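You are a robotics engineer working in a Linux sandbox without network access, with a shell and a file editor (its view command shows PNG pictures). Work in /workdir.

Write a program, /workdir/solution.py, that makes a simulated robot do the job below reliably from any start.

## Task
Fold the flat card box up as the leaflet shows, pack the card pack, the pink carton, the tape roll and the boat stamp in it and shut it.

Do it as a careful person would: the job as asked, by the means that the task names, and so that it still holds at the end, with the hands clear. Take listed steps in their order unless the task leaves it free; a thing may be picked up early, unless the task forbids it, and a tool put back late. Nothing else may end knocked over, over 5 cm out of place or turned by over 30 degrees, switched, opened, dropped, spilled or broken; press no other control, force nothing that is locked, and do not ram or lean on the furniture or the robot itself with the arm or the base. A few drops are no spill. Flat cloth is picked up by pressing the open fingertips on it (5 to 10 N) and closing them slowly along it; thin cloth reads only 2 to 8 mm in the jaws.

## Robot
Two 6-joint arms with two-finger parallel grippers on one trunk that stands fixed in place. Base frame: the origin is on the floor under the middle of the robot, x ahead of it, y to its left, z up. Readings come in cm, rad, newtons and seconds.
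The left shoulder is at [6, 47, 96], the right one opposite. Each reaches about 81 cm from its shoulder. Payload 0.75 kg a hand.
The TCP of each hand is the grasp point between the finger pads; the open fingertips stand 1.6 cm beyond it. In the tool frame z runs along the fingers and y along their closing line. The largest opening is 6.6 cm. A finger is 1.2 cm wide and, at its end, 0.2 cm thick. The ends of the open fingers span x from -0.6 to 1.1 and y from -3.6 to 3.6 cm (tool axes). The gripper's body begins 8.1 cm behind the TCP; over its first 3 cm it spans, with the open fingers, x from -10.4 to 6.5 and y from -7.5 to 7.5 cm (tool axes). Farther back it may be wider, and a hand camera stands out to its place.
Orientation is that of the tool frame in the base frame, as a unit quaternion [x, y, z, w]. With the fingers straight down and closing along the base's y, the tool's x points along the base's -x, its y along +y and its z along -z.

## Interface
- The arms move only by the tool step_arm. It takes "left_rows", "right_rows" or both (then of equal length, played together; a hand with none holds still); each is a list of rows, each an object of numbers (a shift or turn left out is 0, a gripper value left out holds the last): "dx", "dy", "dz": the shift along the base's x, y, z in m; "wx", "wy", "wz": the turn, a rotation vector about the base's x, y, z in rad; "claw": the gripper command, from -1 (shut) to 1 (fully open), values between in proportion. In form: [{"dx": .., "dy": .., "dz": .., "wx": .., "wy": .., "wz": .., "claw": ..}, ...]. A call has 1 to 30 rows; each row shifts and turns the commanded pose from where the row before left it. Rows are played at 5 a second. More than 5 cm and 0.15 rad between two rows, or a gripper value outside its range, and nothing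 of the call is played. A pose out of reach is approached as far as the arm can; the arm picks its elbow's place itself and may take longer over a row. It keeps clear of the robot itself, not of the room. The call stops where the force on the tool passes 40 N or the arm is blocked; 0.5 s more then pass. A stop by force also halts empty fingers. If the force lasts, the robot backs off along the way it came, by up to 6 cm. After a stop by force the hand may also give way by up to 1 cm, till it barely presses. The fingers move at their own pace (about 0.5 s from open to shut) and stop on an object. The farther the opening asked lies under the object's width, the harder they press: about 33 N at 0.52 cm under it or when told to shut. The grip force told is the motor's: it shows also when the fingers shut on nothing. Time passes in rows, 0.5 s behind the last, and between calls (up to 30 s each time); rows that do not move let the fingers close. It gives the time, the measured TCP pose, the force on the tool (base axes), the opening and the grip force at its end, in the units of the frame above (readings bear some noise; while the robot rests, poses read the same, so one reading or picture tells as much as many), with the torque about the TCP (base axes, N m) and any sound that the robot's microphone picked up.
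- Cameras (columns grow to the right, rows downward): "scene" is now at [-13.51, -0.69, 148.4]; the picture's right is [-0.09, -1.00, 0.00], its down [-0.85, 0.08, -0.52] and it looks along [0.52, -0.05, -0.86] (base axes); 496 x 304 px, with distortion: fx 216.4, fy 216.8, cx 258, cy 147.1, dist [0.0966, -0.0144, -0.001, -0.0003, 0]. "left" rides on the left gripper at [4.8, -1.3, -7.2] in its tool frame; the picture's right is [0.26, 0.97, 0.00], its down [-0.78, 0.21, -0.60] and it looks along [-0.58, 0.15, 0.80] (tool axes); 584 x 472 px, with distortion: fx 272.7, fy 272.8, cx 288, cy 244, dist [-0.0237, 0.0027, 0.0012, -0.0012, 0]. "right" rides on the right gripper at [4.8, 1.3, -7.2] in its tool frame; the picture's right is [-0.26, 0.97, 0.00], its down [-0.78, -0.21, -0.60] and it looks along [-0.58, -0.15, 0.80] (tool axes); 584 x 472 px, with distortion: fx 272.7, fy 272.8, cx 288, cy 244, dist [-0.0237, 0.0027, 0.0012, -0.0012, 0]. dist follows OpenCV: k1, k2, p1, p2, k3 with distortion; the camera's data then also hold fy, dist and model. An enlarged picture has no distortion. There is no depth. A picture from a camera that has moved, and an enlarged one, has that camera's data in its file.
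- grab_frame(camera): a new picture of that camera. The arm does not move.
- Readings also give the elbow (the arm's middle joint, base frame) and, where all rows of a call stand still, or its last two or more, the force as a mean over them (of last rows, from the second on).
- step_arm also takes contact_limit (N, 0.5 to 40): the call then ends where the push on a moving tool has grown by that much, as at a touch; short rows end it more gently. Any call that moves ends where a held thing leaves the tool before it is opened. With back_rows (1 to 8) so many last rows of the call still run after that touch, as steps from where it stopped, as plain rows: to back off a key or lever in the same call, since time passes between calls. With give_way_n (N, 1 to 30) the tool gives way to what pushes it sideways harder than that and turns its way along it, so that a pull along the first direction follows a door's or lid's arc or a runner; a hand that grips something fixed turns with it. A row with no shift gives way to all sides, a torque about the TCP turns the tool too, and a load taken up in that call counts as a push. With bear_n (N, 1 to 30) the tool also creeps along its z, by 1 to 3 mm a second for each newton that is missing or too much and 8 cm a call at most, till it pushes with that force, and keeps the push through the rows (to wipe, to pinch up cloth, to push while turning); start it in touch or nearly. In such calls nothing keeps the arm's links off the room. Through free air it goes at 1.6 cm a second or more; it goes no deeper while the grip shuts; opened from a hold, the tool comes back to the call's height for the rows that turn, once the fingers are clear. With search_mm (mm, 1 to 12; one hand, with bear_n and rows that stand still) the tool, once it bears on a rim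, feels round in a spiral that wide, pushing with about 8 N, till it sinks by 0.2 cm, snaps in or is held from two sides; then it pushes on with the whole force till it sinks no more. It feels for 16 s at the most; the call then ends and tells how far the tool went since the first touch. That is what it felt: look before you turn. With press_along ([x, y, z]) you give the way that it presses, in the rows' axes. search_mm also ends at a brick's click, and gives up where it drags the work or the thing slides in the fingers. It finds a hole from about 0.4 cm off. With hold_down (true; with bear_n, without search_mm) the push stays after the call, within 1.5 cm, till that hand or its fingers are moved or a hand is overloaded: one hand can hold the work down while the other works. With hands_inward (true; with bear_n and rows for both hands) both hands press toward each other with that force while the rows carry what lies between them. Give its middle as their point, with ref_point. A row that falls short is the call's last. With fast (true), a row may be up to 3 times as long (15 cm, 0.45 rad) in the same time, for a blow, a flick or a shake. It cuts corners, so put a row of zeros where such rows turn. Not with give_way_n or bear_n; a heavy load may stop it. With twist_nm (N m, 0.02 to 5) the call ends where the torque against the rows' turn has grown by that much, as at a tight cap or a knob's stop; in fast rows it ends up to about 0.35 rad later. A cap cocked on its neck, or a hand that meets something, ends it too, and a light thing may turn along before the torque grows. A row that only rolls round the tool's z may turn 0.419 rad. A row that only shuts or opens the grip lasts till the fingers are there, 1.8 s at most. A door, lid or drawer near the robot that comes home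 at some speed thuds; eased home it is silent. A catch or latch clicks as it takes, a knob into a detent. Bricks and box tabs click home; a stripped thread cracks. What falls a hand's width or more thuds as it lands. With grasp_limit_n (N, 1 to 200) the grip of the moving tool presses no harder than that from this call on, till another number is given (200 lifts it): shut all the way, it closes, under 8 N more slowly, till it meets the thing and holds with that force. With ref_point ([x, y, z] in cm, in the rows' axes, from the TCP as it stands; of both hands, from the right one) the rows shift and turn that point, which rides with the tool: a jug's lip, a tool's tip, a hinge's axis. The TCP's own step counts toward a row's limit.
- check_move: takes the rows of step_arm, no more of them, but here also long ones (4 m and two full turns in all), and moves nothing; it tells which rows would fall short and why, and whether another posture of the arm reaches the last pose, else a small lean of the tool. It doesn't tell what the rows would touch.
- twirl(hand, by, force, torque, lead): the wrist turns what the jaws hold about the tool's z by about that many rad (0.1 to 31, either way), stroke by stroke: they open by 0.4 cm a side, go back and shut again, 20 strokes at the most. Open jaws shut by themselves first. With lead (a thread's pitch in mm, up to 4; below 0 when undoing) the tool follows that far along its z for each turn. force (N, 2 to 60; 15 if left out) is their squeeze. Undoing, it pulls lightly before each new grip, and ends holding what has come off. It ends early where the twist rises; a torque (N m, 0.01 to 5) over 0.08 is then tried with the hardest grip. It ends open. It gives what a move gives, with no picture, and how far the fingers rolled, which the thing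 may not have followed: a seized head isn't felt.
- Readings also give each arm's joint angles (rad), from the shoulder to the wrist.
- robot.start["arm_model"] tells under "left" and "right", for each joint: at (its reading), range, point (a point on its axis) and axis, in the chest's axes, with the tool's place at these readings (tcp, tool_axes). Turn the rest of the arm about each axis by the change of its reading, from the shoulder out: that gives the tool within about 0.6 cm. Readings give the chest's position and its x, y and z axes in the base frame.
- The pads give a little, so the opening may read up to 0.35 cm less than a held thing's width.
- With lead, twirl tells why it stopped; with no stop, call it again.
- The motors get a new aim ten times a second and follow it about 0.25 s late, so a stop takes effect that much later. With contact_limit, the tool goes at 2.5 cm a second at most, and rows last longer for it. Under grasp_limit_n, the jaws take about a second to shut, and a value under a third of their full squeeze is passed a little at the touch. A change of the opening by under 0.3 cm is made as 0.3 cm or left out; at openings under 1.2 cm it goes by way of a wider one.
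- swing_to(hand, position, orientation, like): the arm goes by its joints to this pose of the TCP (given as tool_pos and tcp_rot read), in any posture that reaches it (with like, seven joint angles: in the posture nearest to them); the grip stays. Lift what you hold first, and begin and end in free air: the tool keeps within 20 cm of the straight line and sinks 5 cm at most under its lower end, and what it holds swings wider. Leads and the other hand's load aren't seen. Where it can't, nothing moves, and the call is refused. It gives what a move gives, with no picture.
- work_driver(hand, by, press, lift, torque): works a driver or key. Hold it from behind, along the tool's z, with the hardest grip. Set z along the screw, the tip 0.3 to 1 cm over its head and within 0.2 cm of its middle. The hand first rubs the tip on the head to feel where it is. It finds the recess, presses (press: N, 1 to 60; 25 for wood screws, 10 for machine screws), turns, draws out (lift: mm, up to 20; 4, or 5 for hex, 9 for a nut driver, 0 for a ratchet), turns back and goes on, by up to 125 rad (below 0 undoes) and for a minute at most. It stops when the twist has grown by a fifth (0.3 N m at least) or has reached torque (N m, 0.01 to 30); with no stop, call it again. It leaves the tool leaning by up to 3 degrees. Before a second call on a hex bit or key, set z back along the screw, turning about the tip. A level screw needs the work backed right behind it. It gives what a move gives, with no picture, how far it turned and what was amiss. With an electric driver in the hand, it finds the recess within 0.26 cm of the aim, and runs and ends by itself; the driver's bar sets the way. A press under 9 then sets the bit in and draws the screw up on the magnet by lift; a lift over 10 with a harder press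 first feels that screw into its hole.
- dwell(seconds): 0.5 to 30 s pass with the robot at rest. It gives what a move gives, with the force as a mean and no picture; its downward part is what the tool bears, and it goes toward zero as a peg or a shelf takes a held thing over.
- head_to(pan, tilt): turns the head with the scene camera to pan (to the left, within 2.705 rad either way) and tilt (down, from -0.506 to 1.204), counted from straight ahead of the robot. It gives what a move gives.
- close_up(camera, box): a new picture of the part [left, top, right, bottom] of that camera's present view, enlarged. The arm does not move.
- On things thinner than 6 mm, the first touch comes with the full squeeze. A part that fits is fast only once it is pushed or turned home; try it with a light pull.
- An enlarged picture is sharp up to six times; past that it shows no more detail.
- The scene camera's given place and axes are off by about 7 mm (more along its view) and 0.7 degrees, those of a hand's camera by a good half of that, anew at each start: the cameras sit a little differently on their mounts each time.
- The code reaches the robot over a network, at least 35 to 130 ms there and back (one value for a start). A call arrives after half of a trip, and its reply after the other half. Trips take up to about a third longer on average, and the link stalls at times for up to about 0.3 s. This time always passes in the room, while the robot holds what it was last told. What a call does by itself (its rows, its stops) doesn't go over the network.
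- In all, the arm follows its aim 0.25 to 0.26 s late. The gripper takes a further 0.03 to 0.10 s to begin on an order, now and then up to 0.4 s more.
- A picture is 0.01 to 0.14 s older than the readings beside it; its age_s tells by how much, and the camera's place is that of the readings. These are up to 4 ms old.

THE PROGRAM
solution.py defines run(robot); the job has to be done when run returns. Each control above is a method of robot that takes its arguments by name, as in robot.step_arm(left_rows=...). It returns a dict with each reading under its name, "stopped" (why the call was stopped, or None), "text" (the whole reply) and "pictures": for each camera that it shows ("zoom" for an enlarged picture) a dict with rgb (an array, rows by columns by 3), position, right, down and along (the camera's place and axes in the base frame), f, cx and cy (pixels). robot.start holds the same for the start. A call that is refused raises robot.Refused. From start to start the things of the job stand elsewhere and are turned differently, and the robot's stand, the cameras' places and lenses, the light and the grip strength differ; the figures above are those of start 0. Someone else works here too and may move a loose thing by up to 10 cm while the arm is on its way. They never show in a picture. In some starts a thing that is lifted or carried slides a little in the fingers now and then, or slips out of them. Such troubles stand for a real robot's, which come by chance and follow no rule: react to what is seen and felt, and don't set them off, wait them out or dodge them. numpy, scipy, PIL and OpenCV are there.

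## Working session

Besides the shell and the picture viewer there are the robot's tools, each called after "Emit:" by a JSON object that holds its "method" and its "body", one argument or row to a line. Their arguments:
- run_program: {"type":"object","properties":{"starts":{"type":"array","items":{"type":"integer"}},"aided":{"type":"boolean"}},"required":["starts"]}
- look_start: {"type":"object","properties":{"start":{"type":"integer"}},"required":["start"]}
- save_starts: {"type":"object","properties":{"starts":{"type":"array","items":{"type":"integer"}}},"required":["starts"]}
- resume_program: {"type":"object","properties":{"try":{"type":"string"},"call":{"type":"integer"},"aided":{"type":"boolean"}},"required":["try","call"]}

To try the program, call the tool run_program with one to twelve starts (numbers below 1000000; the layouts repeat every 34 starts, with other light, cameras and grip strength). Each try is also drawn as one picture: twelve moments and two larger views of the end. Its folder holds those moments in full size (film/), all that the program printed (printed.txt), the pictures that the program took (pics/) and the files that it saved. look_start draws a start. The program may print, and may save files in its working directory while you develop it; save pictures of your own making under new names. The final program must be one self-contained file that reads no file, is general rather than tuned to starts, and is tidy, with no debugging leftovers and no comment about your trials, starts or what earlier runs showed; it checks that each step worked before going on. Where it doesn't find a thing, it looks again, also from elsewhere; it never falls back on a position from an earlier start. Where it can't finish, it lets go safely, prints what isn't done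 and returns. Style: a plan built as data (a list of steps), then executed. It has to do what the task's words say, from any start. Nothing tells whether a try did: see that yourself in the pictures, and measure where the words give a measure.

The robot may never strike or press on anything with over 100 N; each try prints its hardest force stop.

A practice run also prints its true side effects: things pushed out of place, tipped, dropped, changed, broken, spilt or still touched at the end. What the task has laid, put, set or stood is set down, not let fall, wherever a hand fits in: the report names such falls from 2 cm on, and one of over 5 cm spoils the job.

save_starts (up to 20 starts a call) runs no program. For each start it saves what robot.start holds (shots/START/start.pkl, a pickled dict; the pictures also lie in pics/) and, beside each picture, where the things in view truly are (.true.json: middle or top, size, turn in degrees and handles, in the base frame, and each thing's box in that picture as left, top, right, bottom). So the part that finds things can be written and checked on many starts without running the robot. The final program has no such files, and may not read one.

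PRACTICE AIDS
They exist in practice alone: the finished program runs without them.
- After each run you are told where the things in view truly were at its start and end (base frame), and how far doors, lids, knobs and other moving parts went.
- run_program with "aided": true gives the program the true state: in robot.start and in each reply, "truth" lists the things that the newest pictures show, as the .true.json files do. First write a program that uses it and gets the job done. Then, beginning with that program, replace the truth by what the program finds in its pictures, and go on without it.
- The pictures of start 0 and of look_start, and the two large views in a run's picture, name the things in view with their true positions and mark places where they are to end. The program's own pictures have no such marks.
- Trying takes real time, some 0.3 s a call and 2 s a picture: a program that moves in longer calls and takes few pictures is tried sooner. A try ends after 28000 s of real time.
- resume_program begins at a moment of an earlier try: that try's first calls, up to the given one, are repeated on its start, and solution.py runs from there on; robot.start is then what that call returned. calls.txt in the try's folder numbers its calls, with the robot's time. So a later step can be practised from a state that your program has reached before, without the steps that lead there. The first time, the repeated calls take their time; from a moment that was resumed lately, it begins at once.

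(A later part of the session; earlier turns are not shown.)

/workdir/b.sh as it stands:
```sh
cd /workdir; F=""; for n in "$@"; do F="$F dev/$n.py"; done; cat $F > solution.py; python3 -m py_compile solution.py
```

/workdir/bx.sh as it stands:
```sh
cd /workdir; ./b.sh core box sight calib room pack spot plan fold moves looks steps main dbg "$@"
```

```bash
cd /workdir; wc -c dev/*.py; ./bx.sh; cat dev/main.py dev/dbg.py
```

```text
  4813 dev/box.py
   963 dev/cal.py
  5723 dev/calib.py
 12094 dev/core.py
  5140 dev/dbg.py
  3446 dev/e.py
 12832 dev/fold.py
  6512 dev/looks.py
  6782 dev/main.py
  6050 dev/moves.py
  3471 dev/pack.py
  7457 dev/plan.py
  9534 dev/r.py
  2264 dev/room.py
 14602 dev/sight.py
  4942 dev/spot.py
 16100 dev/steps.py
  3934 dev/x.py
  3603 dev/y.py
130262 total


# ---------------------------------------------------------------- the plan

# Where the box stands for a step: its middle's distance from the table's edge and along it, and its yaw from the edge.
Station = namedtuple("Station", "inset along yaw play")
EAR_OVER_EDGE = Station(7.8, 19.0, -7, 1.0)
SIDES_ON_TABLE = Station(12.0, 19.5, -5, 2.0)
SQUARE = Station(15.5, 21.0, -10, 2.0)
ASKEW = Station(19.0, 19.0, 86, 2.0)
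FRONT_OVER_EDGE = Station(10.5, 23.5, 23, 1.5)
FACING = Station(11.5, 23.3, 28, 2.5)

NEAR_BY = [(a, b, c) for a in (-2, 2) for b in (-4, 0, 4) for c in (-12, 0, 12)]

# `shapes` are the angles that a step may leave, the wanted ones first; `check` tells whether it has worked.
Step = namedtuple("Step", "what station action arguments shapes loose check")
SIDES, LID = ("right side", "left side"), ("back wall", "lid")
SPRUNG = [dict(zip(FRONT, angles)) for angles in ((50, 45, 60), (50, 35, 5), (10, 25, 0))]
SHUT = [dict(zip(LID + ("lid flap",), angles)) for angles in ((88, 89, 89), (77, 54, 70), (46, 45, 60), (46, 20, 55))]


def reached(**least):
    return lambda bot: all(bot.box.angles[name.replace("_", " ")] > angle for name, angle in least.items())


def folding(what, station, action, side, name, rest, least, loose, *more):
    return Step(f"{what} the {name}", station, action, (side, name, *more), [{name: rest}], loose + (name,), reached(**{name: least}))


def standing(side):
    name, ears = side + " side", (side + " front ear", side + " back ear")
    return Step("stand up the " + name, SQUARE, press_side, (side, name), [{name: 82, **dict.fromkeys(ears, -30)}], SIDES + ears, reached(**{name: 72}))


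def packing(name):
    return Step(f"pack the {name}", FACING, pack, (name,), [{}], (), lambda bot: name in bot.packed)


def lid_down(least):
    return lambda bot: bot.box.angles["back wall"] > 82 and bot.box.angles["back wall"] + bot.box.angles["lid"] > least


PLAN = [
    Step("lift the right side", EAR_OVER_EDGE, start_side, (), [{"right side": 50}], SIDES[:1], reached(right_side=35)),
    Step("lift the left side", SIDES_ON_TABLE, start_left_side, (), [{"left side": 25}], SIDES, reached(left_side=13)),
    *map(standing, ("right", "left")),
    folding("fold in", SQUARE, fold_ear, "right", "right front ear", 90, 72, SIDES),
    folding("fold in", SQUARE, fold_ear, "left", "left back ear", 90, 72, SIDES),
    folding("fold in", ASKEW, fold_ear, "right", "left front ear", 90, 72, SIDES),
    folding("fold in", ASKEW, fold_ear, "left", "right back ear", 90, 72, SIDES),
    Step("roll the front wall and lock its tabs", FRONT_OVER_EDGE, roll_front, (), SPRUNG, FRONT + SIDES, lambda bot: bot.locked),
    Step("raise the back wall", FACING, raise_back, (), [{"back wall": 29, "lid": 19}], LID, reached(back_wall=18)),
    folding("bend", FACING, bend, "left", "left lid wing", 68, 50, LID, 130),
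    folding("bend", FACING, bend, "left", "right lid wing", 68, 50, LID, 130),
    folding("crease", FACING, crease, "left", "left lid wing", 92, 82, LID),
    folding("crease", FACING, crease, "left", "right lid wing", 92, 82, LID),
    folding("bend", FACING, bend, "left", "lid flap", 58, 45, LID, 120),
    Step("draw the board with the goods nearer", FACING, fetch_board, (), [{}], (), lambda bot: board_reach(bot, bot.board.foot) < 55),
    *map(packing, GOODS),
    Step("put the board back", None, return_board, (), [{}], (), board_is_home),
    Step("shut the lid", FACING, shut, (), SHUT, LID + ("lid flap",), lid_down(168)),
    Step("press the lid home", None, press_lid, (), [{"back wall": 90, "lid": 90}], LID, lid_down(177)),
]


def effort(bot, step, box):
    """What a step would cost with the box standing so."""
    try:
        return next(step.action(bot, box, *step.arguments))
    except Trouble:
        return np.inf


def best_stand(bot, step):
    """The box at the step's station, or near it where the hands have more room; and what the step costs there."""
    along, (inset, place, yaw, _) = cross(bot.inward, UP), step.station
    best, least = None, (np.inf, np.inf)
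    for far, more in ((0, [(0, 0, 0)]), (0.1, np.r_[np.diag((2, 2.5, 10)), -np.diag((2, 2.5, 10))]), (0.2, NEAR_BY)):
        if least[0] < far + 0.45:
            break
        for a, b, c in more:
            middle = bot.inward * (bot.edge + inset + a * (step.station is not EAR_OVER_EDGE)) + along * (place + b) + UP * (TABLE + CARD / 2)
            box = fitted_in(bot, bot.box.moved(middle, np.degrees(np.arctan2(along[1], along[0])) + yaw + c))
            cost = effort(bot, step, box)
            if best is None or cost + far < least[0]:
                best, least = box, (cost + far, cost)
    return best, least[1]


def bring(bot, step):
    """Move the box to where the step can be done."""
    for _ in range(7):
        box, (goal, cost) = bot.box, best_stand(bot, step)
        off = max(np.linalg.norm(goal.middle - box.middle), abs(wrapped(goal.yaw - box.yaw)) / 4)
        if off < 0.7 or off < step.station.play and effort(bot, step, box) < max(0.6, cost + 0.2):
            return
        log('  bring', goal.middle[:2], round(goal.yaw), 'cost %.2f' % cost)  # dbg
        attempt(bot, carry if max(box.angles[name] for name in SIDES) > 35 else slide, goal)
        look(bot, [goal, box], SIDES)
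        note_room(bot)


def work(bot, step):
    """An action first yields what it will cost, and then goes on to do its work."""
    list(step.action(bot, bot.box, *step.arguments))


def attempt(bot, action, *arguments):
    """Do something; if it goes wrong, get the hands clear and say what happened."""
    try:
        action(bot, *arguments)
    except (Trouble, bot.robot.Refused) as trouble:
        print(f"Letting go: {trouble}.")
        log('  TROUBLE', trouble)  # dbg
        let_go(bot)
        return False
    return True


def perform(bot, step, tries=4):
    for _ in range(tries):
        if step.check(bot):
            return
        log('STEP', step.what, bot.n)  # dbg
        if step.station:
            bring(bot, step)
        attempt(bot, work, step)
        look(bot, [bot.box.folded(shape) for shape in step.shapes] + [bot.box] * any(step.shapes), step.loose)
    if not step.check(bot):
        raise Trouble("it has failed again and again")


def run(robot):
    bot, left_to_do = Bot(robot, robot.start["arm_model"]), list(PLAN)
    try:
        if not any(attempt(bot, survey) for _ in range(3)):
            raise Trouble("the flat box can't be measured")
        while left_to_do:
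            perform(bot, left_to_do[0])
            left_to_do.pop(0)
        print("The box is folded, packed and shut.")
    except (Trouble, robot.Refused) as trouble:
        let_go(bot)
        print(f"Stopped: {trouble}. Not done: " + "; ".join(step.what for step in left_to_do))


import pickle, time, traceback
np.set_printoptions(precision=2, suppress=True, linewidth=200, legacy='1.25')
LOG=open('log.txt','w'); DATA=[]; TRUTH={}; FRESH=set(); T0=time.time(); VERBOSE=[0]; SPENT={}
def log(*a): print(*a,file=LOG,flush=True)
def note(r):
    if r.get('truth'): FRESH.clear()
    for t in r.get('truth') or []: n=t['name'].replace('flat card box ',''); TRUTH[n]=t; FRESH.add(n)
_call=Bot.call; Bot.n=0
def call(self,name,**k):
    t=time.time(); r=_call(self,name,**k); note(r); self.n+=1; u=SPENT.setdefault(name,[0,0]); u[0]+=1; u[1]+=time.time()-t
    if r.get('stopped'): log('   STOP',self.n,r['stopped'][:90])
    for k_ in r:
        if 'allow' not in k_ and 'so far' not in k_ and 'heard' not in k_ and not k_.startswith(('left_','right_','chest','head','time','pict','text','truth','stopped')) and name=='step_arm': log('   KEY',self.n,k_[:40],str(r[k_])[:110])
    for line in r.get('text','').split('\n'):
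        if 'heard' in line: log('   SOUND',self.n,line[:100])
    if name=='step_arm':
        DATA.append(dict(tag='move',n=self.n,truth=dict(TRUTH),stop=r.get('stopped'),hands={h.side:dict(aim=h.aim,pose=h.pose,w=h.opening,grip=h.grip,force=h.force) for h in self.hands if h.side+'_rows' in k},box=self.box and (self.box.middle,self.box.axes,self.box.angles)))
    return r
Bot.call=call
SHORT={k:''.join(w[0] for w in k.split()) for k in CREASES}; SHORT['lid']='lid'; SHORT['lid flap']='flap'
def pack_view(v): return dict(rgb=v.rgb.astype(np.uint8),clear=v.clear.copy(),f=v.f,centre=v.centre,position=v.position,axes=v.axes)
def keep_data(tag,data,box): DATA.append(dict(tag=tag,data=data,box=(box.middle,box.axes,box.angles),truth=dict(TRUTH)))
def state(b):
    return dict(errors=[h.errors for h in b.hands],sag=[h.sag for h in b.hands],band=[h.band for h in b.hands],build=[h.build for h in b.hands],
        box=(b.box.middle,b.box.axes,b.box.angles),things=b.things,boards=[x and (x.foot,x.yaw) for x in (b.board,b.board_home)],
        plain={k:getattr(b,k) for k in ('scene_shift','scene_turn','inward','edge','locked')},packed=sorted(b.packed))
OFF=[None]
def note_look(b,views,guesses,loose,X):
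    DATA.append(dict(tag='look',n=b.n,views=[pack_view(v) for v in views],guesses=[(g.middle,g.axes,g.angles) for g in guesses],loose=loose,box=(X.middle,X.axes,X.angles),truth=dict(TRUTH)))
    T=TRUTH.get('flat card box'); e=''
    if T: e='err %s %.0f'%(np.round((X.middle-T['centre'])[:2],1),wrapped(X.yaw-T['yaw']))+(' TILT %s'%T['tilt'] if T['tilt']>1 else '')
    ang=' '.join('%s:%d'%(SHORT[k],round(X.angles[k]))+('(%d)'%round(TRUTH[k]['now']) if k in TRUTH and abs(TRUTH[k]['now']-X.angles[k])>3.5 else '') for k in CREASES if k in loose or (k in TRUTH and abs(TRUTH[k]['now']-X.angles[k])>8))
    log('  look',b.n,'%.2f'%agreement(views,X),np.round(X.middle[:2],1),'%.0f'%X.yaw,e,ang)
def note_good(b,view,score,g):
    T=TRUTH.get(g.name); e='err %s %.0f'%(np.round(g.foot+UP*g.size[2]/2-T['centre'],1),wrapped(g.yaw-T['yaw'],90)) if T else ''
    log('   good',b.n,g.name,'%.2f'%score,np.round(g.foot,1),round(g.yaw),e)
    if view: DATA.append(dict(tag='good',views=[pack_view(view)],truth=dict(TRUTH),name=g.name))
def shot(b):
    if VERBOSE[0]:
        v=scene(b,b.box.dots(),3); DATA.append(dict(tag='busy',n=b.n,views=[pack_view(v)],truth=dict(TRUTH)))
def work(b,step):
    for c in step.action(b,b.box,*step.arguments): log('   cost %.2f'%c,*(CHOSE if c else ()))
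_perform=perform
def perform(b,step,*a):
    if 'LAST' in globals() and not 'N' in vars(b) and PLAN.index(step)>LAST or b.last['time_s']>4200: raise Trouble('dev stop')
    DATA.append(dict(tag='state',n=b.n,step=PLAN.index(step),state=state(b))); _perform(b,step,*a)
_run=run
def resume(robot,S,first,last):
    b=Bot(robot,MODEL); note(robot.start); b.n=b.N=N0
    for h,e,s,d,u in zip(b.hands,S['errors'],S['sag'],S['band'],S['build']):
        h.build=(np.array(u[0]),np.array(u[1])); h.motors=Arm(*h.build); h.sag,h.band=np.array(s),np.array(d); h.correct(np.array(e)); h.restart()
    b.box=Box(*S['box']); b.things=np.array(S['things']); b.board,b.board_home=[x and Good('board',*x) for x in S['boards']]; b.packed=set(S['packed'])
    for k,v in S['plain'].items(): setattr(b,k,np.array(v) if isinstance(v,list) else v)
    scene(b)
    if 'job' in globals(): return job(b)
    for step in PLAN[first:last]: perform(b,step)
def run(robot):
    try:
        if 'RESUME' in globals() and robot.start['time_s']>1: resume(robot,*RESUME)
        else: _run(robot)
    except Exception: log(traceback.format_exc()[-900:])
    finally:
        log('end',round(time.time()-T0),'cpu',round(time.process_time()),{k:(a,round(b)) for k,(a,b) in SPENT.items()}); pickle.dump(DATA,open('data.pkl','wb'))
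MODEL={"left": {"point": [[6.0, 47.0, -4.81], [6.0, 47.0, 0.0], [6.0, 47.0, 0.0], [18.39, 34.64, 25.08], [32.44, 20.62, 22.64], [39.47, 13.61, 21.42], [39.38, 13.74, 10.95]], "tcp": [39.31, 13.86, 1.45]}, "right": {"point": [[6.0, -47.0, -4.8], [6.0, -47.0, 0.0], [6.0, -47.0, 0.0], [4.34, -45.46, 30.5], [18.59, -58.69, 25.8], [25.71, -65.31, 23.46], [25.54, -65.18, 12.98]], "tcp": [25.38, -65.07, 3.49]}}
```

```bash
cd /workdir; cat dev/steps.py
```

```text
# ---------------------------------------------------------------- the steps

def slide(bot, goal):
    """Both hands bear on the flat blank and draw it over the table."""
    box, ways = bot.box, {}
    states = [box.moved(box.middle + (goal.middle - box.middle) * t, box.yaw + wrapped(goal.yaw - box.yaw) * t) for t in np.linspace(0, 1, 15)]
    for hand, spot, spin in ((bot.left, (-2, 16), 0), (bot.right, (4, 0), 120)):
        ways[hand] = [at(point, natural(hand, point, spin)) for state in states for point in [state.point("floor", *spot, CARD / 2)]]
        hover(hand, ways[hand][0], box)
    confirm(bot)
    draw(bot, ways, 6)


def carry(bot, goal):
    """One hand takes a raised wall and leads the box by it, all the way or as far as it easily can."""
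    box, options = bot.box, []
    states, keep = passage(bot, box, goal.middle, goal.yaw), Keep([box], PANELS)
    for count in range(len(states), 1, -1):
        undone = 0.7 * (len(states) - count) / (len(states) - 1)
        if any(option[0] < undone + 0.1 for option in options):
            break
        options += [(cost + crowding(swept, bot.other(hand).balls) + undone, hand, make(*setting))
                    for hand in bot.hands for name in SIDES if box.angles[name] > 35 for make in [wall_stroke(name, -1, states[:count])]
                    for cost, setting, swept in rate(hand, make, skews(40), keep)[:1]]
    if not options:
        raise Trouble("there is no room to move the box")
    cost, hand, way = min(options, key=lambda option: option[0])
    log('   carry', hand.side, '%.2f' % cost, len(way) - 4, len(states))  # dbg
    hover(hand, way[0], box)
    confirm(bot)
    alight(hand, way[0])
    seize(hand, way[1:3])
    lead(hand, way[3:])
    rise(hand)


def pinned(hand, make, settings, keep, box, panel, spots, pin_keep=None):
    """Choose a stroke and a hold for the other hand, set the hold, and bring the hand to the stroke's start."""
    holder, hold = hand.bot.other(hand), pin_stroke(box, panel)
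    cost, setting, spot = best_pair(rate(hand, make, settings, keep), rate(holder, hold, pin_settings(spots), pin_keep or Keep([box])))
    yield cost
    way, (spot,) = make(*setting), hold(*spot)
    hover(hand, way[0], box)
    hover(holder, spot, box)
    confirm(hand.bot)
    pin(holder, spot)
    alight(hand, way[0])
    return way


def start_side(bot, box):
    way = yield from pinned(bot.right, start_stroke(box), skews(30), Keep([box], PANELS), box, "floor", [(0, -2, 4), (0, 2, 5), (0.02, -6, 4)])
    lead(bot.right, way[1:])
    rise(bot.right)
    rise(bot.left)


def start_left_side(bot, box):
    """The left side stays pinned to the table while the rest is turned up by the right side."""
    angle = box.angles["right side"]
    up = [hinged(box, "left side", a).folded({"right side": angle - a * 0.1}) for a in (0, 10, 20, 30, 40, 48, 55, 61, 52, 43, 34)]
    down = [hinged(box, "left side", a) for a in (24, 12, 0)]
    way = yield from pinned(bot.right, wall_stroke("right side", -1.5, up + down), skews(40), Keep([box], PANELS), box, "left side",
                 [(0, -10.4, v) for v in (0, 4, -4)], Keep(up[:9:2], ("floor",)))
    seize(bot.right, way[1:3])
    lead(bot.right, way[3:2 + len(up)], 1.5)
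    shot(bot)  # dbg
    rise(bot.left)
    lead(bot.right, way[2 + len(up):], 1.5)
    rise(bot.right)


def press_side(bot, box, side, name):
    hand = getattr(bot, side)
    sign = 1 if "left" in name else -1
    settings = [(abs(skew) / 100 + abs(last - 20) / 200 + abs(first - 25) / 200 + abs(along) / 100, (along, first, last, skew, flip))
                for along in (-3, 0, 3) for first in (15, 30) for last in (10, 25) for skew in range(-30, 31, 15) for flip in (1, -1)]
    way = yield from pinned(hand, press_stroke(box, name, 4.33), settings, Keep([box], PANELS), box, "floor",
                    [(0, sign * 3, v) for v in (-4, 0, 4)])
    out = box.hinge(name)[1]
    urge(hand, way[1:])
    bear(hand, 22, unit(-UP - 0.4 * out))
    shot(bot)  # dbg
    p, R = hand.pose
    lead(hand, [(p + UP * z + out * x, R, 4.0) for x, z in ((1, 3), (3, 5), (3, 9))], 2.0, True)
    rise(bot.other(hand))


def ear_spots(name):
    u, v = (-1 if "right" in name else 1), (1 if "front" in name else -1)
    return [(0, u * a, v * b) for a, b in ((4, 3), (0, 3), (4, -2))] + [(0.05, u * a, v * b) for a, b in ((5, 10), (0, 10), (5, 14))]


EAR_SETTINGS = [(abs(skew) / 100 + abs(last) / 100, (skew, last, flip))
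                for skew in range(-10, 41, 10) for last in (-10, 0, 10) for flip in (1, -1)]


def fold_ear(bot, box, side, name):
    hand = getattr(bot, side)
    way = yield from pinned(hand, ear_stroke(box, name), EAR_SETTINGS, Keep([box], (name, PANELS[name][0])), box, "floor", ear_spots(name))
    urge(hand, way[1:-2], 0.03)
    ease(hand)
    lead(hand, way[-2:])
    shot(bot)  # dbg
    p, R, _ = way[-1]
    lead(hand, [(p, R, 2.0), (p + UP * 5, R, 2.0)], 1.5)
    rise(hand, 3)
    rise(bot.other(hand))


ROLL_SETTINGS = [(abs(skew - 20) / 100 + abs(u - 1) / 100 + abs(first - 40) / 100, (u, first, last, skew, flip))
                 for u in (0, 2) for first in (30, 40) for last in (0, 15) for skew in (10, 20, 30) for flip in (1, -1)]
ROLL_SPOTS = [(abs(v) / 30, u, v) for u in (-4, 0) for v in (0, 2)]
CLICK_SETTINGS = [(abs(u + 6) / 30 + tilt / 200 + abs(np.sin(np.radians(spin))) / 5, (u, tilt, toward, spin))
                  for u in (-7, -6, -5) for tilt in (15, 25, 35) for toward in (150, 180, 210) for spin in range(0, 360, 30)]


def pinch_wall(hand, way):
    """With the inner finger low down, shut the jaws on both plies of the front wall; tells whether they have them."""
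    for _ in range(2):
        ease(hand)
        urge(hand, way[:1], 0.02)
        ease(hand)
        knead(hand, way[1:])
        if 0.55 < hand.opening < 1.15:
            return True
    return False


def lock_tabs(bot, box):
    """The left hand bears on the wall's top while the right one's jaws work the tabs to and fro over their slots."""
    left, right = bot.hands
    V, clicks = box.axes[:, 1], bot.clicks
    bear(right, 4, hold_down=True)
    for _ in range(2):
        rise(left, 6, UP)
        rolled = Box(box.middle + V * ((right.pose[0] - box.middle) @ V + 6.38), box.axes, dict(box.angles, **dict.fromkeys(FRONT, 90)))
        press = click_stroke(rolled)
        spot, = press(*choose(left, press, CLICK_SETTINGS, Keep([rolled], PANELS)))
        hover(left, spot, rolled, 3)
        pin(left, spot, 13)
        ease(right)
        p, R = right.pose
        for width in (1.25, 0, 2.2, 0):
            knead(right, [(p, R, width)], 3)
            if bot.clicks >= clicks + 2:
                bot.locked = True
                return


def roll_front(bot, box):
    """The right hand rolls the wall and pinches its tabs over their slots; the left one presses them home."""
    left, right = bot.hands
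    way = yield from pinned(right, roll_stroke(box), ROLL_SETTINGS, Keep([box], FRONT), box, "floor", ROLL_SPOTS)
    urge(right, way[1:-3], 0.04)
    if pinch_wall(right, way[-3:]):
        lock_tabs(bot, box)
    rise(left, 6, UP)
    p, R = right.pose
    knead(right, [(p + UP * z, R, 2.5 if bot.locked else OPEN) for z in (0.3, 5)])
    rise(right, 3)


FLOOR_SPOTS = [(abs(v - 2) / 40, u, v) for u in (-3, 0, 3) for v in (-2, 0, 2, 4)]
LIFT_SETTINGS = [(abs(skew) / 100 + abs(along) / 50, (along, skew, flip)) for along in (-3, 0, 3) for skew in range(-45, 46, 15) for flip in (1, -1)]


def bend_settings(name):
    if "wing" in name:
        sign = 1 if "right" in name else -1
        return [(abs(skew - 65) / 100 + abs(lid) / 100, (-1.7 * sign, skew * sign, flip, lid))
                for skew in (45, 55, 65, 75) for flip in (1, -1) for lid in (0, 20)]
    return [(abs(skew) / 200 + abs(lid) / 100, (along, skew, flip, lid))
            for along in (-3, 0, 3) for skew in range(-60, 61, 15) for flip in (1, -1) for lid in (0, -20)]


def in_air(bot, hand, box, make, settings):
    holder, hold = bot.other(hand), pin_stroke(box, "floor")
    cost, setting, spot = best_pair(rate(hand, make, settings, Keep([box], PANELS)), rate(holder, hold, pin_settings(FLOOR_SPOTS), Keep([box])))
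    yield cost
    way = make(*setting)
    travel(hand, backed(way[0], 2), box)
    hover(holder, hold(*spot)[0], box)
    confirm(bot)
    pin(holder, hold(*spot)[0])
    settle(hand, way[0])
    knead(hand, way[1:-2])
    shot(bot)  # dbg
    lead(hand, way[-2:], 1.2)
    rise(hand, 3)
    rise(holder)


def raise_back(bot, box):
    """One hand tips the tray so that the other can take the lid's end."""
    slope = box.angles["back wall"] + 0.72 * box.angles["lid"]
    tilt = max(0, 38 - slope) * 0.55
    tip = wall_stroke("front wall", 0, [tipped(box, tilt * share) for share in (0, 0.5, 1, 0.5, 0)])
    lift, keep = lift_stroke(box, np.clip(slope, 38, 60)), Keep([box], PANELS)
    cost, held, lifted = best_pair(rate(bot.right, tip, skews(40), keep), rate(bot.left, lift, LIFT_SETTINGS, keep))
    yield cost
    hold, way = tip(*held), lift(*lifted)
    travel(bot.left, backed(way[0], 2), box)
    hover(bot.right, hold[0], box)
    confirm(bot)
    settle(bot.left, way[0])
    alight(bot.right, hold[0])
    seize(bot.right, hold[1:3])
    urge(bot.right, hold[3:5], 0.04)
    shot(bot)  # dbg
    lead(bot.left, way[:2], 1.5)
    ease(bot.right)
    lead(bot.right, hold[5:7])
    seize(bot.left, way[2:3])
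    knead(bot.left, way[3:-2], 1)
    lead(bot.left, way[-2:], 1.5)
    lead(bot.right, hold[7:])
    rise(bot.right)


def bend(bot, box, side, name, last):
    return in_air(bot, getattr(bot, side), box, bend_stroke(box, name, last), bend_settings(name))


def pinch_settings(name):
    if "wing" in name:
        sign = 1 if "right" in name else -1
        return [(abs(skew - 80) / 100, (-1.7 * sign, skew * sign, flip, 3.2, 0)) for skew in (60, 70, 80, 90) for flip in (1, -1)]
    return [(abs(skew) / 200 + (upright - 70) / 100, (along, skew, flip, 3.6, upright))
            for along in (-3, 0, 3) for skew in range(-45, 46, 15) for flip in (1, -1) for upright in (70, 80, 90)]


def crease(bot, box, side, name):
    return in_air(bot, getattr(bot, side), box, pinch_stroke(box, name), pinch_settings(name))


SHUT_SETTINGS = [(abs(skew) / 100 + abs(u) / 50, (u, skew, flip)) for u in (-2, 0) for skew in range(-30, 31, 15) for flip in (1, -1)]
TUCK_SETTINGS = [(abs(skew) / 100 + abs(lean - 45) / 100 + abs(u) / 50, (u, lean, skew, flip))
                 for u in (0, 2) for lean in (35, 45) for skew in range(-30, 31, 15) for flip in (1, -1)]


def shut(bot, box):
    left, right = bot.hands
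    push, tuck = shut_stroke(box), tuck_stroke(box)
    cost, pushed, tucked = best_pair(rate(left, push, SHUT_SETTINGS, Keep([box.folded({"back wall": 0, "lid": 0})], PANELS)),
                                     rate(right, tuck, TUCK_SETTINGS, Keep([box, box.folded({"back wall": 90, "lid": 50})], PANELS)))
    yield cost
    way, front = push(*pushed), tuck(*tucked)
    travel(left, way[0], box)
    hover(right, front[0], box)
    confirm(bot)
    pin(right, front[0], 12)
    settle(left, way[0])
    first = -len(TUCK) - 2
    knead(left, way[1:first + 1], 1)
    shot(bot)  # dbg
    rise(right, 5, -right.pose[1][:, 2])
    settle(right, front[2])
    urge_both(bot, way[first:-2], front[3:])
    shot(bot)  # dbg
    urge(left, way[-2:-1])
    ease(right)
    rise(right, 6, -right.pose[1][:, 2])
    urge(left, way[-1:])
    shot(bot)  # dbg
    ease(left)
    rise(left)


LID_SPOTS = [(abs(u) / 30, u, 21.3) for u in (0, 3)]


def press_lid(bot, box):
    """The fingertips push the lid's front home."""
    box = box.folded({"back wall": 90, "lid": 90})
    press = pin_stroke(box, "lid")
    spot, = press(*choose(bot.right, press, pin_settings(LID_SPOTS), Keep([box], PANELS)))
    yield 0
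    spot = shifted((*spot[:2], 2.0), UP * CARD)
    hover(bot.right, spot, bot.box)
    confirm(bot)
    alight(bot.right, shifted(spot, UP * 2))
    bear(bot.right, 10)
    shot(bot)  # dbg
    rise(bot.right)


def drag(bot, hand, good, shift, others=()):
    make = drag_stroke(hand, good, shift)
    way = make(*choose(hand, make, drag_settings(good), Keep([bot.box], goods=others)))
    log('   drag', shift, *CHOSE)  # dbg
    hover(hand, way[0], bot.box, 4)
    draw(bot, {hand: way}, 4)


def set_down(hand, pose):
    """Lower a held thing till it is at the pose or rests on something, and open the jaws."""
    held = (*pose[:2], 0.0)
    lead(hand, [shifted(held, UP * 2.4)], 2.0, True)
    settle(hand, shifted(held, UP * 2.2))
    for height in (1.5, 0.8, 0.3, -0.1):
        lead(hand, [shifted(held, UP * height)])
        if hand.pose[0][2] - hand.aim[0][2] > 0.5:
            break
    ease(hand)
    knead(hand, [(*hand.pose, pose[2])], 3)


def pack(bot, box, name):
    """Put a thing at its place in the box; one that is out of easy reach is first drawn nearer."""
    yield 0
    keep = Keep([box], PANELS)
    for _ in range(3):
        good = find_good(bot, name)
        options = [(cost, hand, setting) for hand in bot.hands
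                   for cost, setting, _ in rate(hand, take_stroke(good, box), take_settings(name), keep)[:1]]
        hand = min(bot.hands, key=lambda hand: np.linalg.norm(hand.arm.shoulder - good.foot))
        toward = (hand.arm.shoulder - good.foot) * (1, 1, 0)
        far = np.linalg.norm(toward) - 57.5
        log('   options', [(round(c, 2), h.side, s) for c, h, s in options], far)  # dbg
        if far < 2 or any(cost < 0.7 for cost, _, _ in options):
            break
        drag(bot, hand, good, unit(toward) * far)
    if not options:
        raise Trouble(f"there is no room to take the {name}")
    _, hand, setting = min(options, key=lambda option: option[0])
    travel(hand, take_stroke(good, box)(*setting)[0], box)
    good = seen_again(hand, good)
    way = take_stroke(good, box)(*setting)
    alight(hand, way[1])
    knead(hand, [(*way[1][:2], 0.0)], 3)
    if abs(hand.opening - good.width(setting[0])) > 0.5:
        raise Trouble(f"the {name} isn't in the jaws")
    over = [(*pose[:2], 0.0) for pose in way[2:-2]]
    lead(hand, over, 2.0, True)
    try:
        confirm(bot)
    except Trouble:
        lead(hand, over[::-1], 2.0, True)
        set_down(hand, way[1])
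        raise
    set_down(hand, way[-2])
    lead(hand, way[-1:], 1.5, True)
    seen_again(hand, Good(name, box.point("floor", *GOODS[name][1], CARD / 2), good.yaw + spin_to_place(good, box, *setting)))
    bot.packed.add(name)


def move_board(bot, place):
    """The right hand draws the board to a place, with its fingertips between the goods."""
    park(bot)
    find_board(bot)
    others = [find_good(bot, name) for name in GOODS if name not in bot.packed]
    drag(bot, bot.right, bot.board, place - bot.board.foot, others)
    park(bot)
    note_room(bot)
    find_board(bot)


def board_place(bot, boxes, cost):
    """Of the places on the table to which the board has a way clear of these boxes, the one with the least cost."""
    board, taken = bot.board, np.vstack([box.dots() for box in boxes])[:, :2]
    dots, there = board.dots(), cdist(bot.board.dots()[:, :2], bot.box.dots()[:, :2]).min()
    places = sorted(grid(board.foot, 20, 1.0, TABLE).reshape(-1, 3), key=cost)
    for place in places:
        if place @ bot.inward - bot.edge > 6 and cdist((dots + place - board.foot)[:, :2], taken).min() > 1.5 and all(
                cdist((dots + (place - board.foot) * t)[:, :2], bot.box.dots()[:, :2]).min() > min(1, there - 0.1) for t in (0.25, 0.5, 0.75)):
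            return place
    raise Trouble("there is no room for the board")


def board_reach(bot, place):
    return np.linalg.norm((place - bot.right.arm.shoulder)[:2])


def fetch_board(bot, box):
    yield 0
    find_board(bot)
    move_board(bot, board_place(bot, [box], lambda place: max(52, board_reach(bot, place)) + 0.2 * np.linalg.norm(place - bot.board.foot)))


def return_board(bot, _):
    yield 0
    move_board(bot, bot.board_home.foot)


def board_is_home(bot):
    return np.linalg.norm(bot.board.foot - bot.board_home.foot) < 2
```

Emit:
{"method": "run_program", "body": {
  "starts": [1,2,4,7,8,11,12,13,14,15],
  "aided": true
}}

```text
start 1: the program ran to its end; ended at 2169 s after 1135 calls; force stops 1, the hardest at 41 N; side effects: none; picture: runs/074_start1/film.png
truly, at the start (base frame, cm): flat card box middle [37.4, 11.7, 74.1], turned -44.0 degrees; card pack middle [59.2, -4.0, 75.7], turned -43.0 degrees; flat card box inside top [37.5, 11.8, 74.3], turned -44.0 degrees; pink carton middle [65.4, -10.5, 75.7], turned -54.0 degrees; tape roll middle [52.0, -10.2, 75.7], turned 133.0 degrees; boat stamp middle [57.8, -16.4, 75.7], turned -37.0 degrees; flat card box right front ear middle [38.8, -2.3, 74.1], turned to -0.0 degrees (shut 90.0, open 0.0); flat card box left front ear middle [23.4, 12.8, 74.1], turned to -0.0 degrees (shut 90.0, open 0.0); flat card box front wall middle [31.3, 5.4, 74.1], turned to -0.0 degrees (shut 90.0, open 0.0); flat card box wall top middle [29.5, 3.6, 74.1], turned to -0.0 degrees (shut 90.0, open 0.0); flat card box inner wall middle [27.8, 1.9, 74.1], turned to 0.0 degrees (shut 90.0, open 0.0); flat card box left side middle [29.7, 19.3, 74.1], turned to 0.0 degrees (shut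 90.0, open 0.0); flat card box left back ear middle [35.8, 25.5, 74.1], turned to 0.0 degrees (shut 90.0, open 0.0); flat card box right side middle [45.2, 4.2, 74.1], turned to 0.0 degrees (shut 90.0, open 0.0); flat card box back wall middle [43.6, 18.0, 74.1], turned to -0.0 degrees (shut 90.0, open 0.0); goods board middle [58.0, -10.0, 74.4], turned -47.0 degrees
truly, at the end (base frame, cm): flat card box middle [33.1, 0.4, 74.1], turned -13.0 degrees; flat card box inside top [33.1, 0.6, 74.3], turned -13.0 degrees; flat card box wall top middle [31.6, -5.8, 78.5], turned to 75.9 degrees (shut 90.0, open 0.0); flat card box front wall middle [31.6, -6.1, 76.3], turned to 89.5 degrees (shut 90.0, open 0.0); flat card box inner wall middle [31.7, -5.4, 76.5], turned to 102.9 degrees (shut 90.0, open 0.0); flat card box lid flap middle [31.8, -5.0, 76.4], turned to 85.6 degrees (shut 90.0, open 0.0); flat card box left front ear middle [25.8, -4.5, 76.3], turned to 89.6 degrees (shut 90.0, open 0.0); striped hand towel middle [29.0, 66.1, 75.7], its own corners [[32.5, 55.5, 74.3], [21.1, 64.1, 74.1], [29.4, 71.5, 79.1], [36.8, 68.2, 74.1]], 36% lying open; flat card box back wall middle [34.6, 7.0, 76.3], turned to 87.3 degrees (shut 90.0, open 0.0); flat card box lid middle [33.2, 1.1, 78.3], turned to 94.1 degrees (shut 90.0, open 0.0); flat card box left lid wing middle [25.3, 2.6, 76.7], turned to 96.2 degrees (shut 90.0, open 0.0); flat card box left side middle [24.6, 2.3, 76.3], turned to 89.7 degrees (shut 90.0, open 0.0); flat card box right side middle [41.5, -1.5, 76.3], turned to 89.7 degrees (shut 90.0, open 0.0); flat card box right lid wing middle [41.0, -1.0, 76.7], turned to 94.5 degrees (shut 90.0, open 0.0); card box leaflet middle [68.4, 41.3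, 87.3], turned -41.0 degrees; goods board middle [58.2, -9.6, 74.4], turned -47.0 degrees
truly, parts that move: flat card box right front ear turns from 90 (shut) to 0 (open) degrees: -0 at the start, -52 to 172 on the way, 89.5 at the end; flat card box left front ear turns from 90 (shut) to 0 (open) degrees: -0 at the start, -44.5 to 172 on the way, 89.6 at the end; flat card box front wall turns from 90 (shut) to 0 (open) degrees: -0 at the start, -5.7 to 92.5 on the way, 89.5 at the end; flat card box wall top turns from 90 (shut) to 0 (open) degrees: -0 at the start, -1.5 to 80.7 on the way, 75.9 at the end; flat card box inner wall turns from 90 (shut) to 0 (open) degrees: 0 at the start, -1.5 to 123 on the way, 102.9 at the end; flat card box left side turns from 90 (shut) to 0 (open) degrees: 0 at the start, -0.1 to 151.4 on the way, 89.7 at the end; flat card box left back ear turns from 90 (shut) to 0 (open) degrees: 0 at the start, -44.5 to 172 on the way, 90.3 at the end; flat card box right side turns from 90 (shut) to 0 (open) degrees: 0 at the start, 0 to 153.8 on the way, 89.7 at the end
Letting go: the right hand was stopped.
Letting go: there is no room for the hands.
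Letting go: the left hand finds no free way.
The box is folded, packed and shut.

start 2: the program ran to its end; ended at 1451 s after 721 calls; force stops 1, the hardest at 47 N; side effects: none; picture: runs/074_start2/film.png
truly, at the start (base frame, cm): flat card box middle [36.9, 12.2, 74.1], turned -53.0 degrees; card pack middle [60.3, -2.9, 75.7], turned -55.0 degrees; flat card box inside top [37.1, 12.3, 74.3], turned -53.0 degrees; pink carton middle [65.0, -10.6, 75.7], turned -66.0 degrees; tape roll middle [51.9, -7.4, 75.7], turned 121.0 degrees; boat stamp middle [56.3, -14.7, 75.7], turned -49.0 degrees; flat card box front wall middle [29.9, 6.9, 74.1], turned to -0.0 degrees (shut 90.0, open 0.0); flat card box wall top middle [27.9, 5.4, 74.1], turned to -0.0 degrees (shut 90.0, open 0.0); flat card box right front ear middle [36.3, -1.8, 74.1], turned to -0.0 degrees (shut 90.0, open 0.0); flat card box inner wall middle [26.0, 3.9, 74.1], turned to 0.0 degrees (shut 90.0, open 0.0); flat card box right side middle [43.5, 3.6, 74.1], turned to 0.0 degrees (shut 90.0, open 0.0); flat card box left side middle [30.3, 20.8, 74.1], turned to 0.0 degrees (shut 90.0, open 0.0); flat card box left front ear middle [23.2, 15.3, 74.1], turned to -0.0 degrees (shut 90.0, open 0.0); flat card box back wall middle [43.9, 17.6, 74.1], turned to -0.0 degrees (shut 90.0, open 0.0); flat card box right back ear middle [50.4, 9.0, 74.1], turned to 0.0 degrees (shut 90.0, open 0.0); goods board middle [57.8, -8.5, 74.4], turned -59.0 degrees
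truly, at the end (base frame, cm): flat card box middle [33.9, 0.1, 74.1], turned -23.0 degrees; card pack middle [60.1, -4.0, 75.7], turned -49.0 degrees; flat card box inside top [33.9, 0.3, 74.3], turned -23.0 degrees; pink carton middle [65.6, -11.2, 75.7], turned -60.0 degrees; tape roll middle [52.3, -9.3, 75.7], turned 127.0 degrees; boat stamp middle [57.4, -16.1, 75.7], turned -43.0 degrees; flat card box left lid wing middle [31.5, 20.0, 74.2], turned to 2.6 degrees (shut 90.0, open 0.0); flat card box lid flap middle [43.5, 23.2, 74.2], turned to 0.5 degrees (shut 90.0, open 0.0); flat card box lid middle [40.5, 15.9, 74.2], turned to -0.9 degrees (shut 90.0, open 0.0); flat card box wall top middle [31.4, -5.7, 78.4], turned to 92.5 degrees (shut 90.0, open 0.0); flat card box front wall middle [31.3, -6.0, 76.3], turned to 89.3 degrees (shut 90.0, open 0.0); flat card box left back ear middle [30.6, 8.4, 76.3], turned to 90.3 degrees (shut 90.0, open 0.0); flat card box inner wall middle [31.6, -5.4, 76.3], turned to 86.6 degrees (shut 90.0, open 0.0); flat card box left front ear middle [25.9, -3.4, 76.3], turned to 89.5 degrees (shut 90.0, open 0.0); striped hand towel middle [29.0, 66.1, 75.7], its own corners [[32.5, 55.5, 74.3], [21.1, 64.1, 74.1], [29.4, 71.5, 79.1], [36.8, 68.2, 74.1]], 36% lying open; flat card box back wall middle [37.3, 8.3, 74.2], turned to 0.7 degrees (shut 90.0, open 0.0)
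truly, parts that move: flat card box front wall turns from 90 (shut) to 0 (open) degrees: -0 at the start, -3.3 to 93.5 on the way, 89.3 at the end; flat card box wall top turns from 90 (shut) to 0 (open) degrees: -0 at the start, -1.5 to 96.7 on the way, 92.5 at the end; flat card box right front ear turns from 90 (shut) to 0 (open) degrees: -0 at the start, -49.7 to 172 on the way, 89.5 at the end; flat card box inner wall turns from 90 (shut) to 0 (open) degrees: 0 at the start, -1.5 to 109 on the way, 86.6 at the end; flat card box right side turns from 90 (shut) to 0 (open) degrees: 0 at the start, 0 to 153 on the way, 89.6 at the end; flat card box left side turns from 90 (shut) to 0 (open) degrees: 0 at the start, 0 to 151.2 on the way, 89.6 at the end; flat card box left front ear turns from 90 (shut) to 0 (open) degrees: -0 at the start, -43.2 to 172 on the way, 89.5 at the end; flat card box back wall turns from 90 (shut) to 0 (open) degrees: -0 at the start, -0.2 to 9.5 on the way, 0.7 at the end
Letting go: the right hand was stopped.
Letting go: the right hand was stopped.
Letting go: the left hand finds no free way.
Letting go: the left hand finds no free way.
Stopped: it has failed again and again. Not done: roll the front wall and lock its tabs; raise the back wall; bend the left lid wing; bend the right lid wing; crease the left lid wing; crease the right lid wing; bend the lid flap; draw the board with the goods nearer; pack the card pack; pack the pink carton; pack the tape roll; pack the boat stamp; put the board back; shut the lid; press the lid home

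start 4: the program ran to its end; ended at 2296 s after 1209 calls; force stops 1, the hardest at 40 N; side effects: none; picture: runs/074_start4/film.png
truly, at the start (base frame, cm): flat card box middle [37.5, 10.2, 74.1], turned -24.0 degrees; card pack middle [61.4, -4.0, 75.7], turned -66.0 degrees; flat card box inside top [37.5, 10.3, 74.3], turned -24.0 degrees; pink carton middle [64.5, -12.5, 75.7], turned -77.0 degrees; tape roll middle [52.3, -6.8, 75.7], turned 110.0 degrees; boat stamp middle [55.2, -14.8, 75.7], turned -60.0 degrees; flat card box left side middle [27.6, 14.6, 74.1], turned to 0.0 degrees (shut 90.0, open 0.0); flat card box front wall middle [33.8, 2.1, 74.1], turned to -0.0 degrees (shut 90.0, open 0.0); flat card box back wall middle [41.1, 18.2, 74.1], turned to -0.0 degrees (shut 90.0, open 0.0); flat card box left front ear middle [23.9, 6.4, 74.1], turned to -0.0 degrees (shut 90.0, open 0.0); flat card box left back ear middle [31.3, 22.6, 74.1], turned to 0.0 degrees (shut 90.0, open 0.0); flat card box wall top middle [32.8, -0.1, 74.1], turned to -0.0 degrees (shut 90.0, open 0.0); flat card box inner wall middle [31.8, -2.4, 74.1], turned to 0.0 degrees (shut 90.0, open 0.0); flat card box right side middle [47.3, 5.7, 74.1], turned to 0.0 degrees (shut 90.0, open 0.0); flat card box right front ear middle [43.6, -2.5, 74.1], turned to -0.0 degrees (shut 90.0, open 0.0); flat card box right back ear middle [50.9, 13.7, 74.1], turned to 0.0 degrees (shut 90.0, open 0.0)
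truly, at the end (base frame, cm): flat card box middle [34.9, 0.5, 74.1], turned -3.0 degrees; flat card box wall top middle [34.6, -5.8, 78.5], turned to 81.2 degrees (shut 90.0, open 0.0); flat card box front wall middle [34.5, -6.1, 76.3], turned to 89.4 degrees (shut 90.0, open 0.0); flat card box inner wall middle [34.6, -5.4, 76.4], turned to 97.7 degrees (shut 90.0, open 0.0); flat card box lid flap middle [34.6, -5.0, 76.8], turned to 86.9 degrees (shut 90.0, open 0.0); striped hand towel middle [29.0, 66.1, 75.7], its own corners [[32.5, 55.5, 74.3], [21.1, 64.1, 74.1], [29.4, 71.5, 79.1], [36.8, 68.2, 74.1]], 36% lying open; flat card box back wall middle [35.3, 7.3, 76.3], turned to 87.0 degrees (shut 90.0, open 0.0); flat card box lid middle [35.0, 1.3, 78.5], turned to 92.5 degrees (shut 90.0, open 0.0); flat card box left side middle [26.3, 1.0, 76.3], turned to 89.5 degrees (shut 90.0, open 0.0); flat card box left lid wing middle [26.9, 1.4, 76.9], turned to 95.4 degrees (shut 90.0, open 0.0); card box leaflet middle [66.9, 40.2, 87.3], turned -60.0 degrees; flat card box right lid wing middle [42.9, 0.5, 76.9], turned to 97.3 degrees (shut 90.0, open 0.0); flat card box right side middle [43.6, 0.1, 76.3], turned to 89.5 degrees (shut 90.0, open 0.0); goods board middle [58.3, -9.8, 74.4], turned -100.0 degrees
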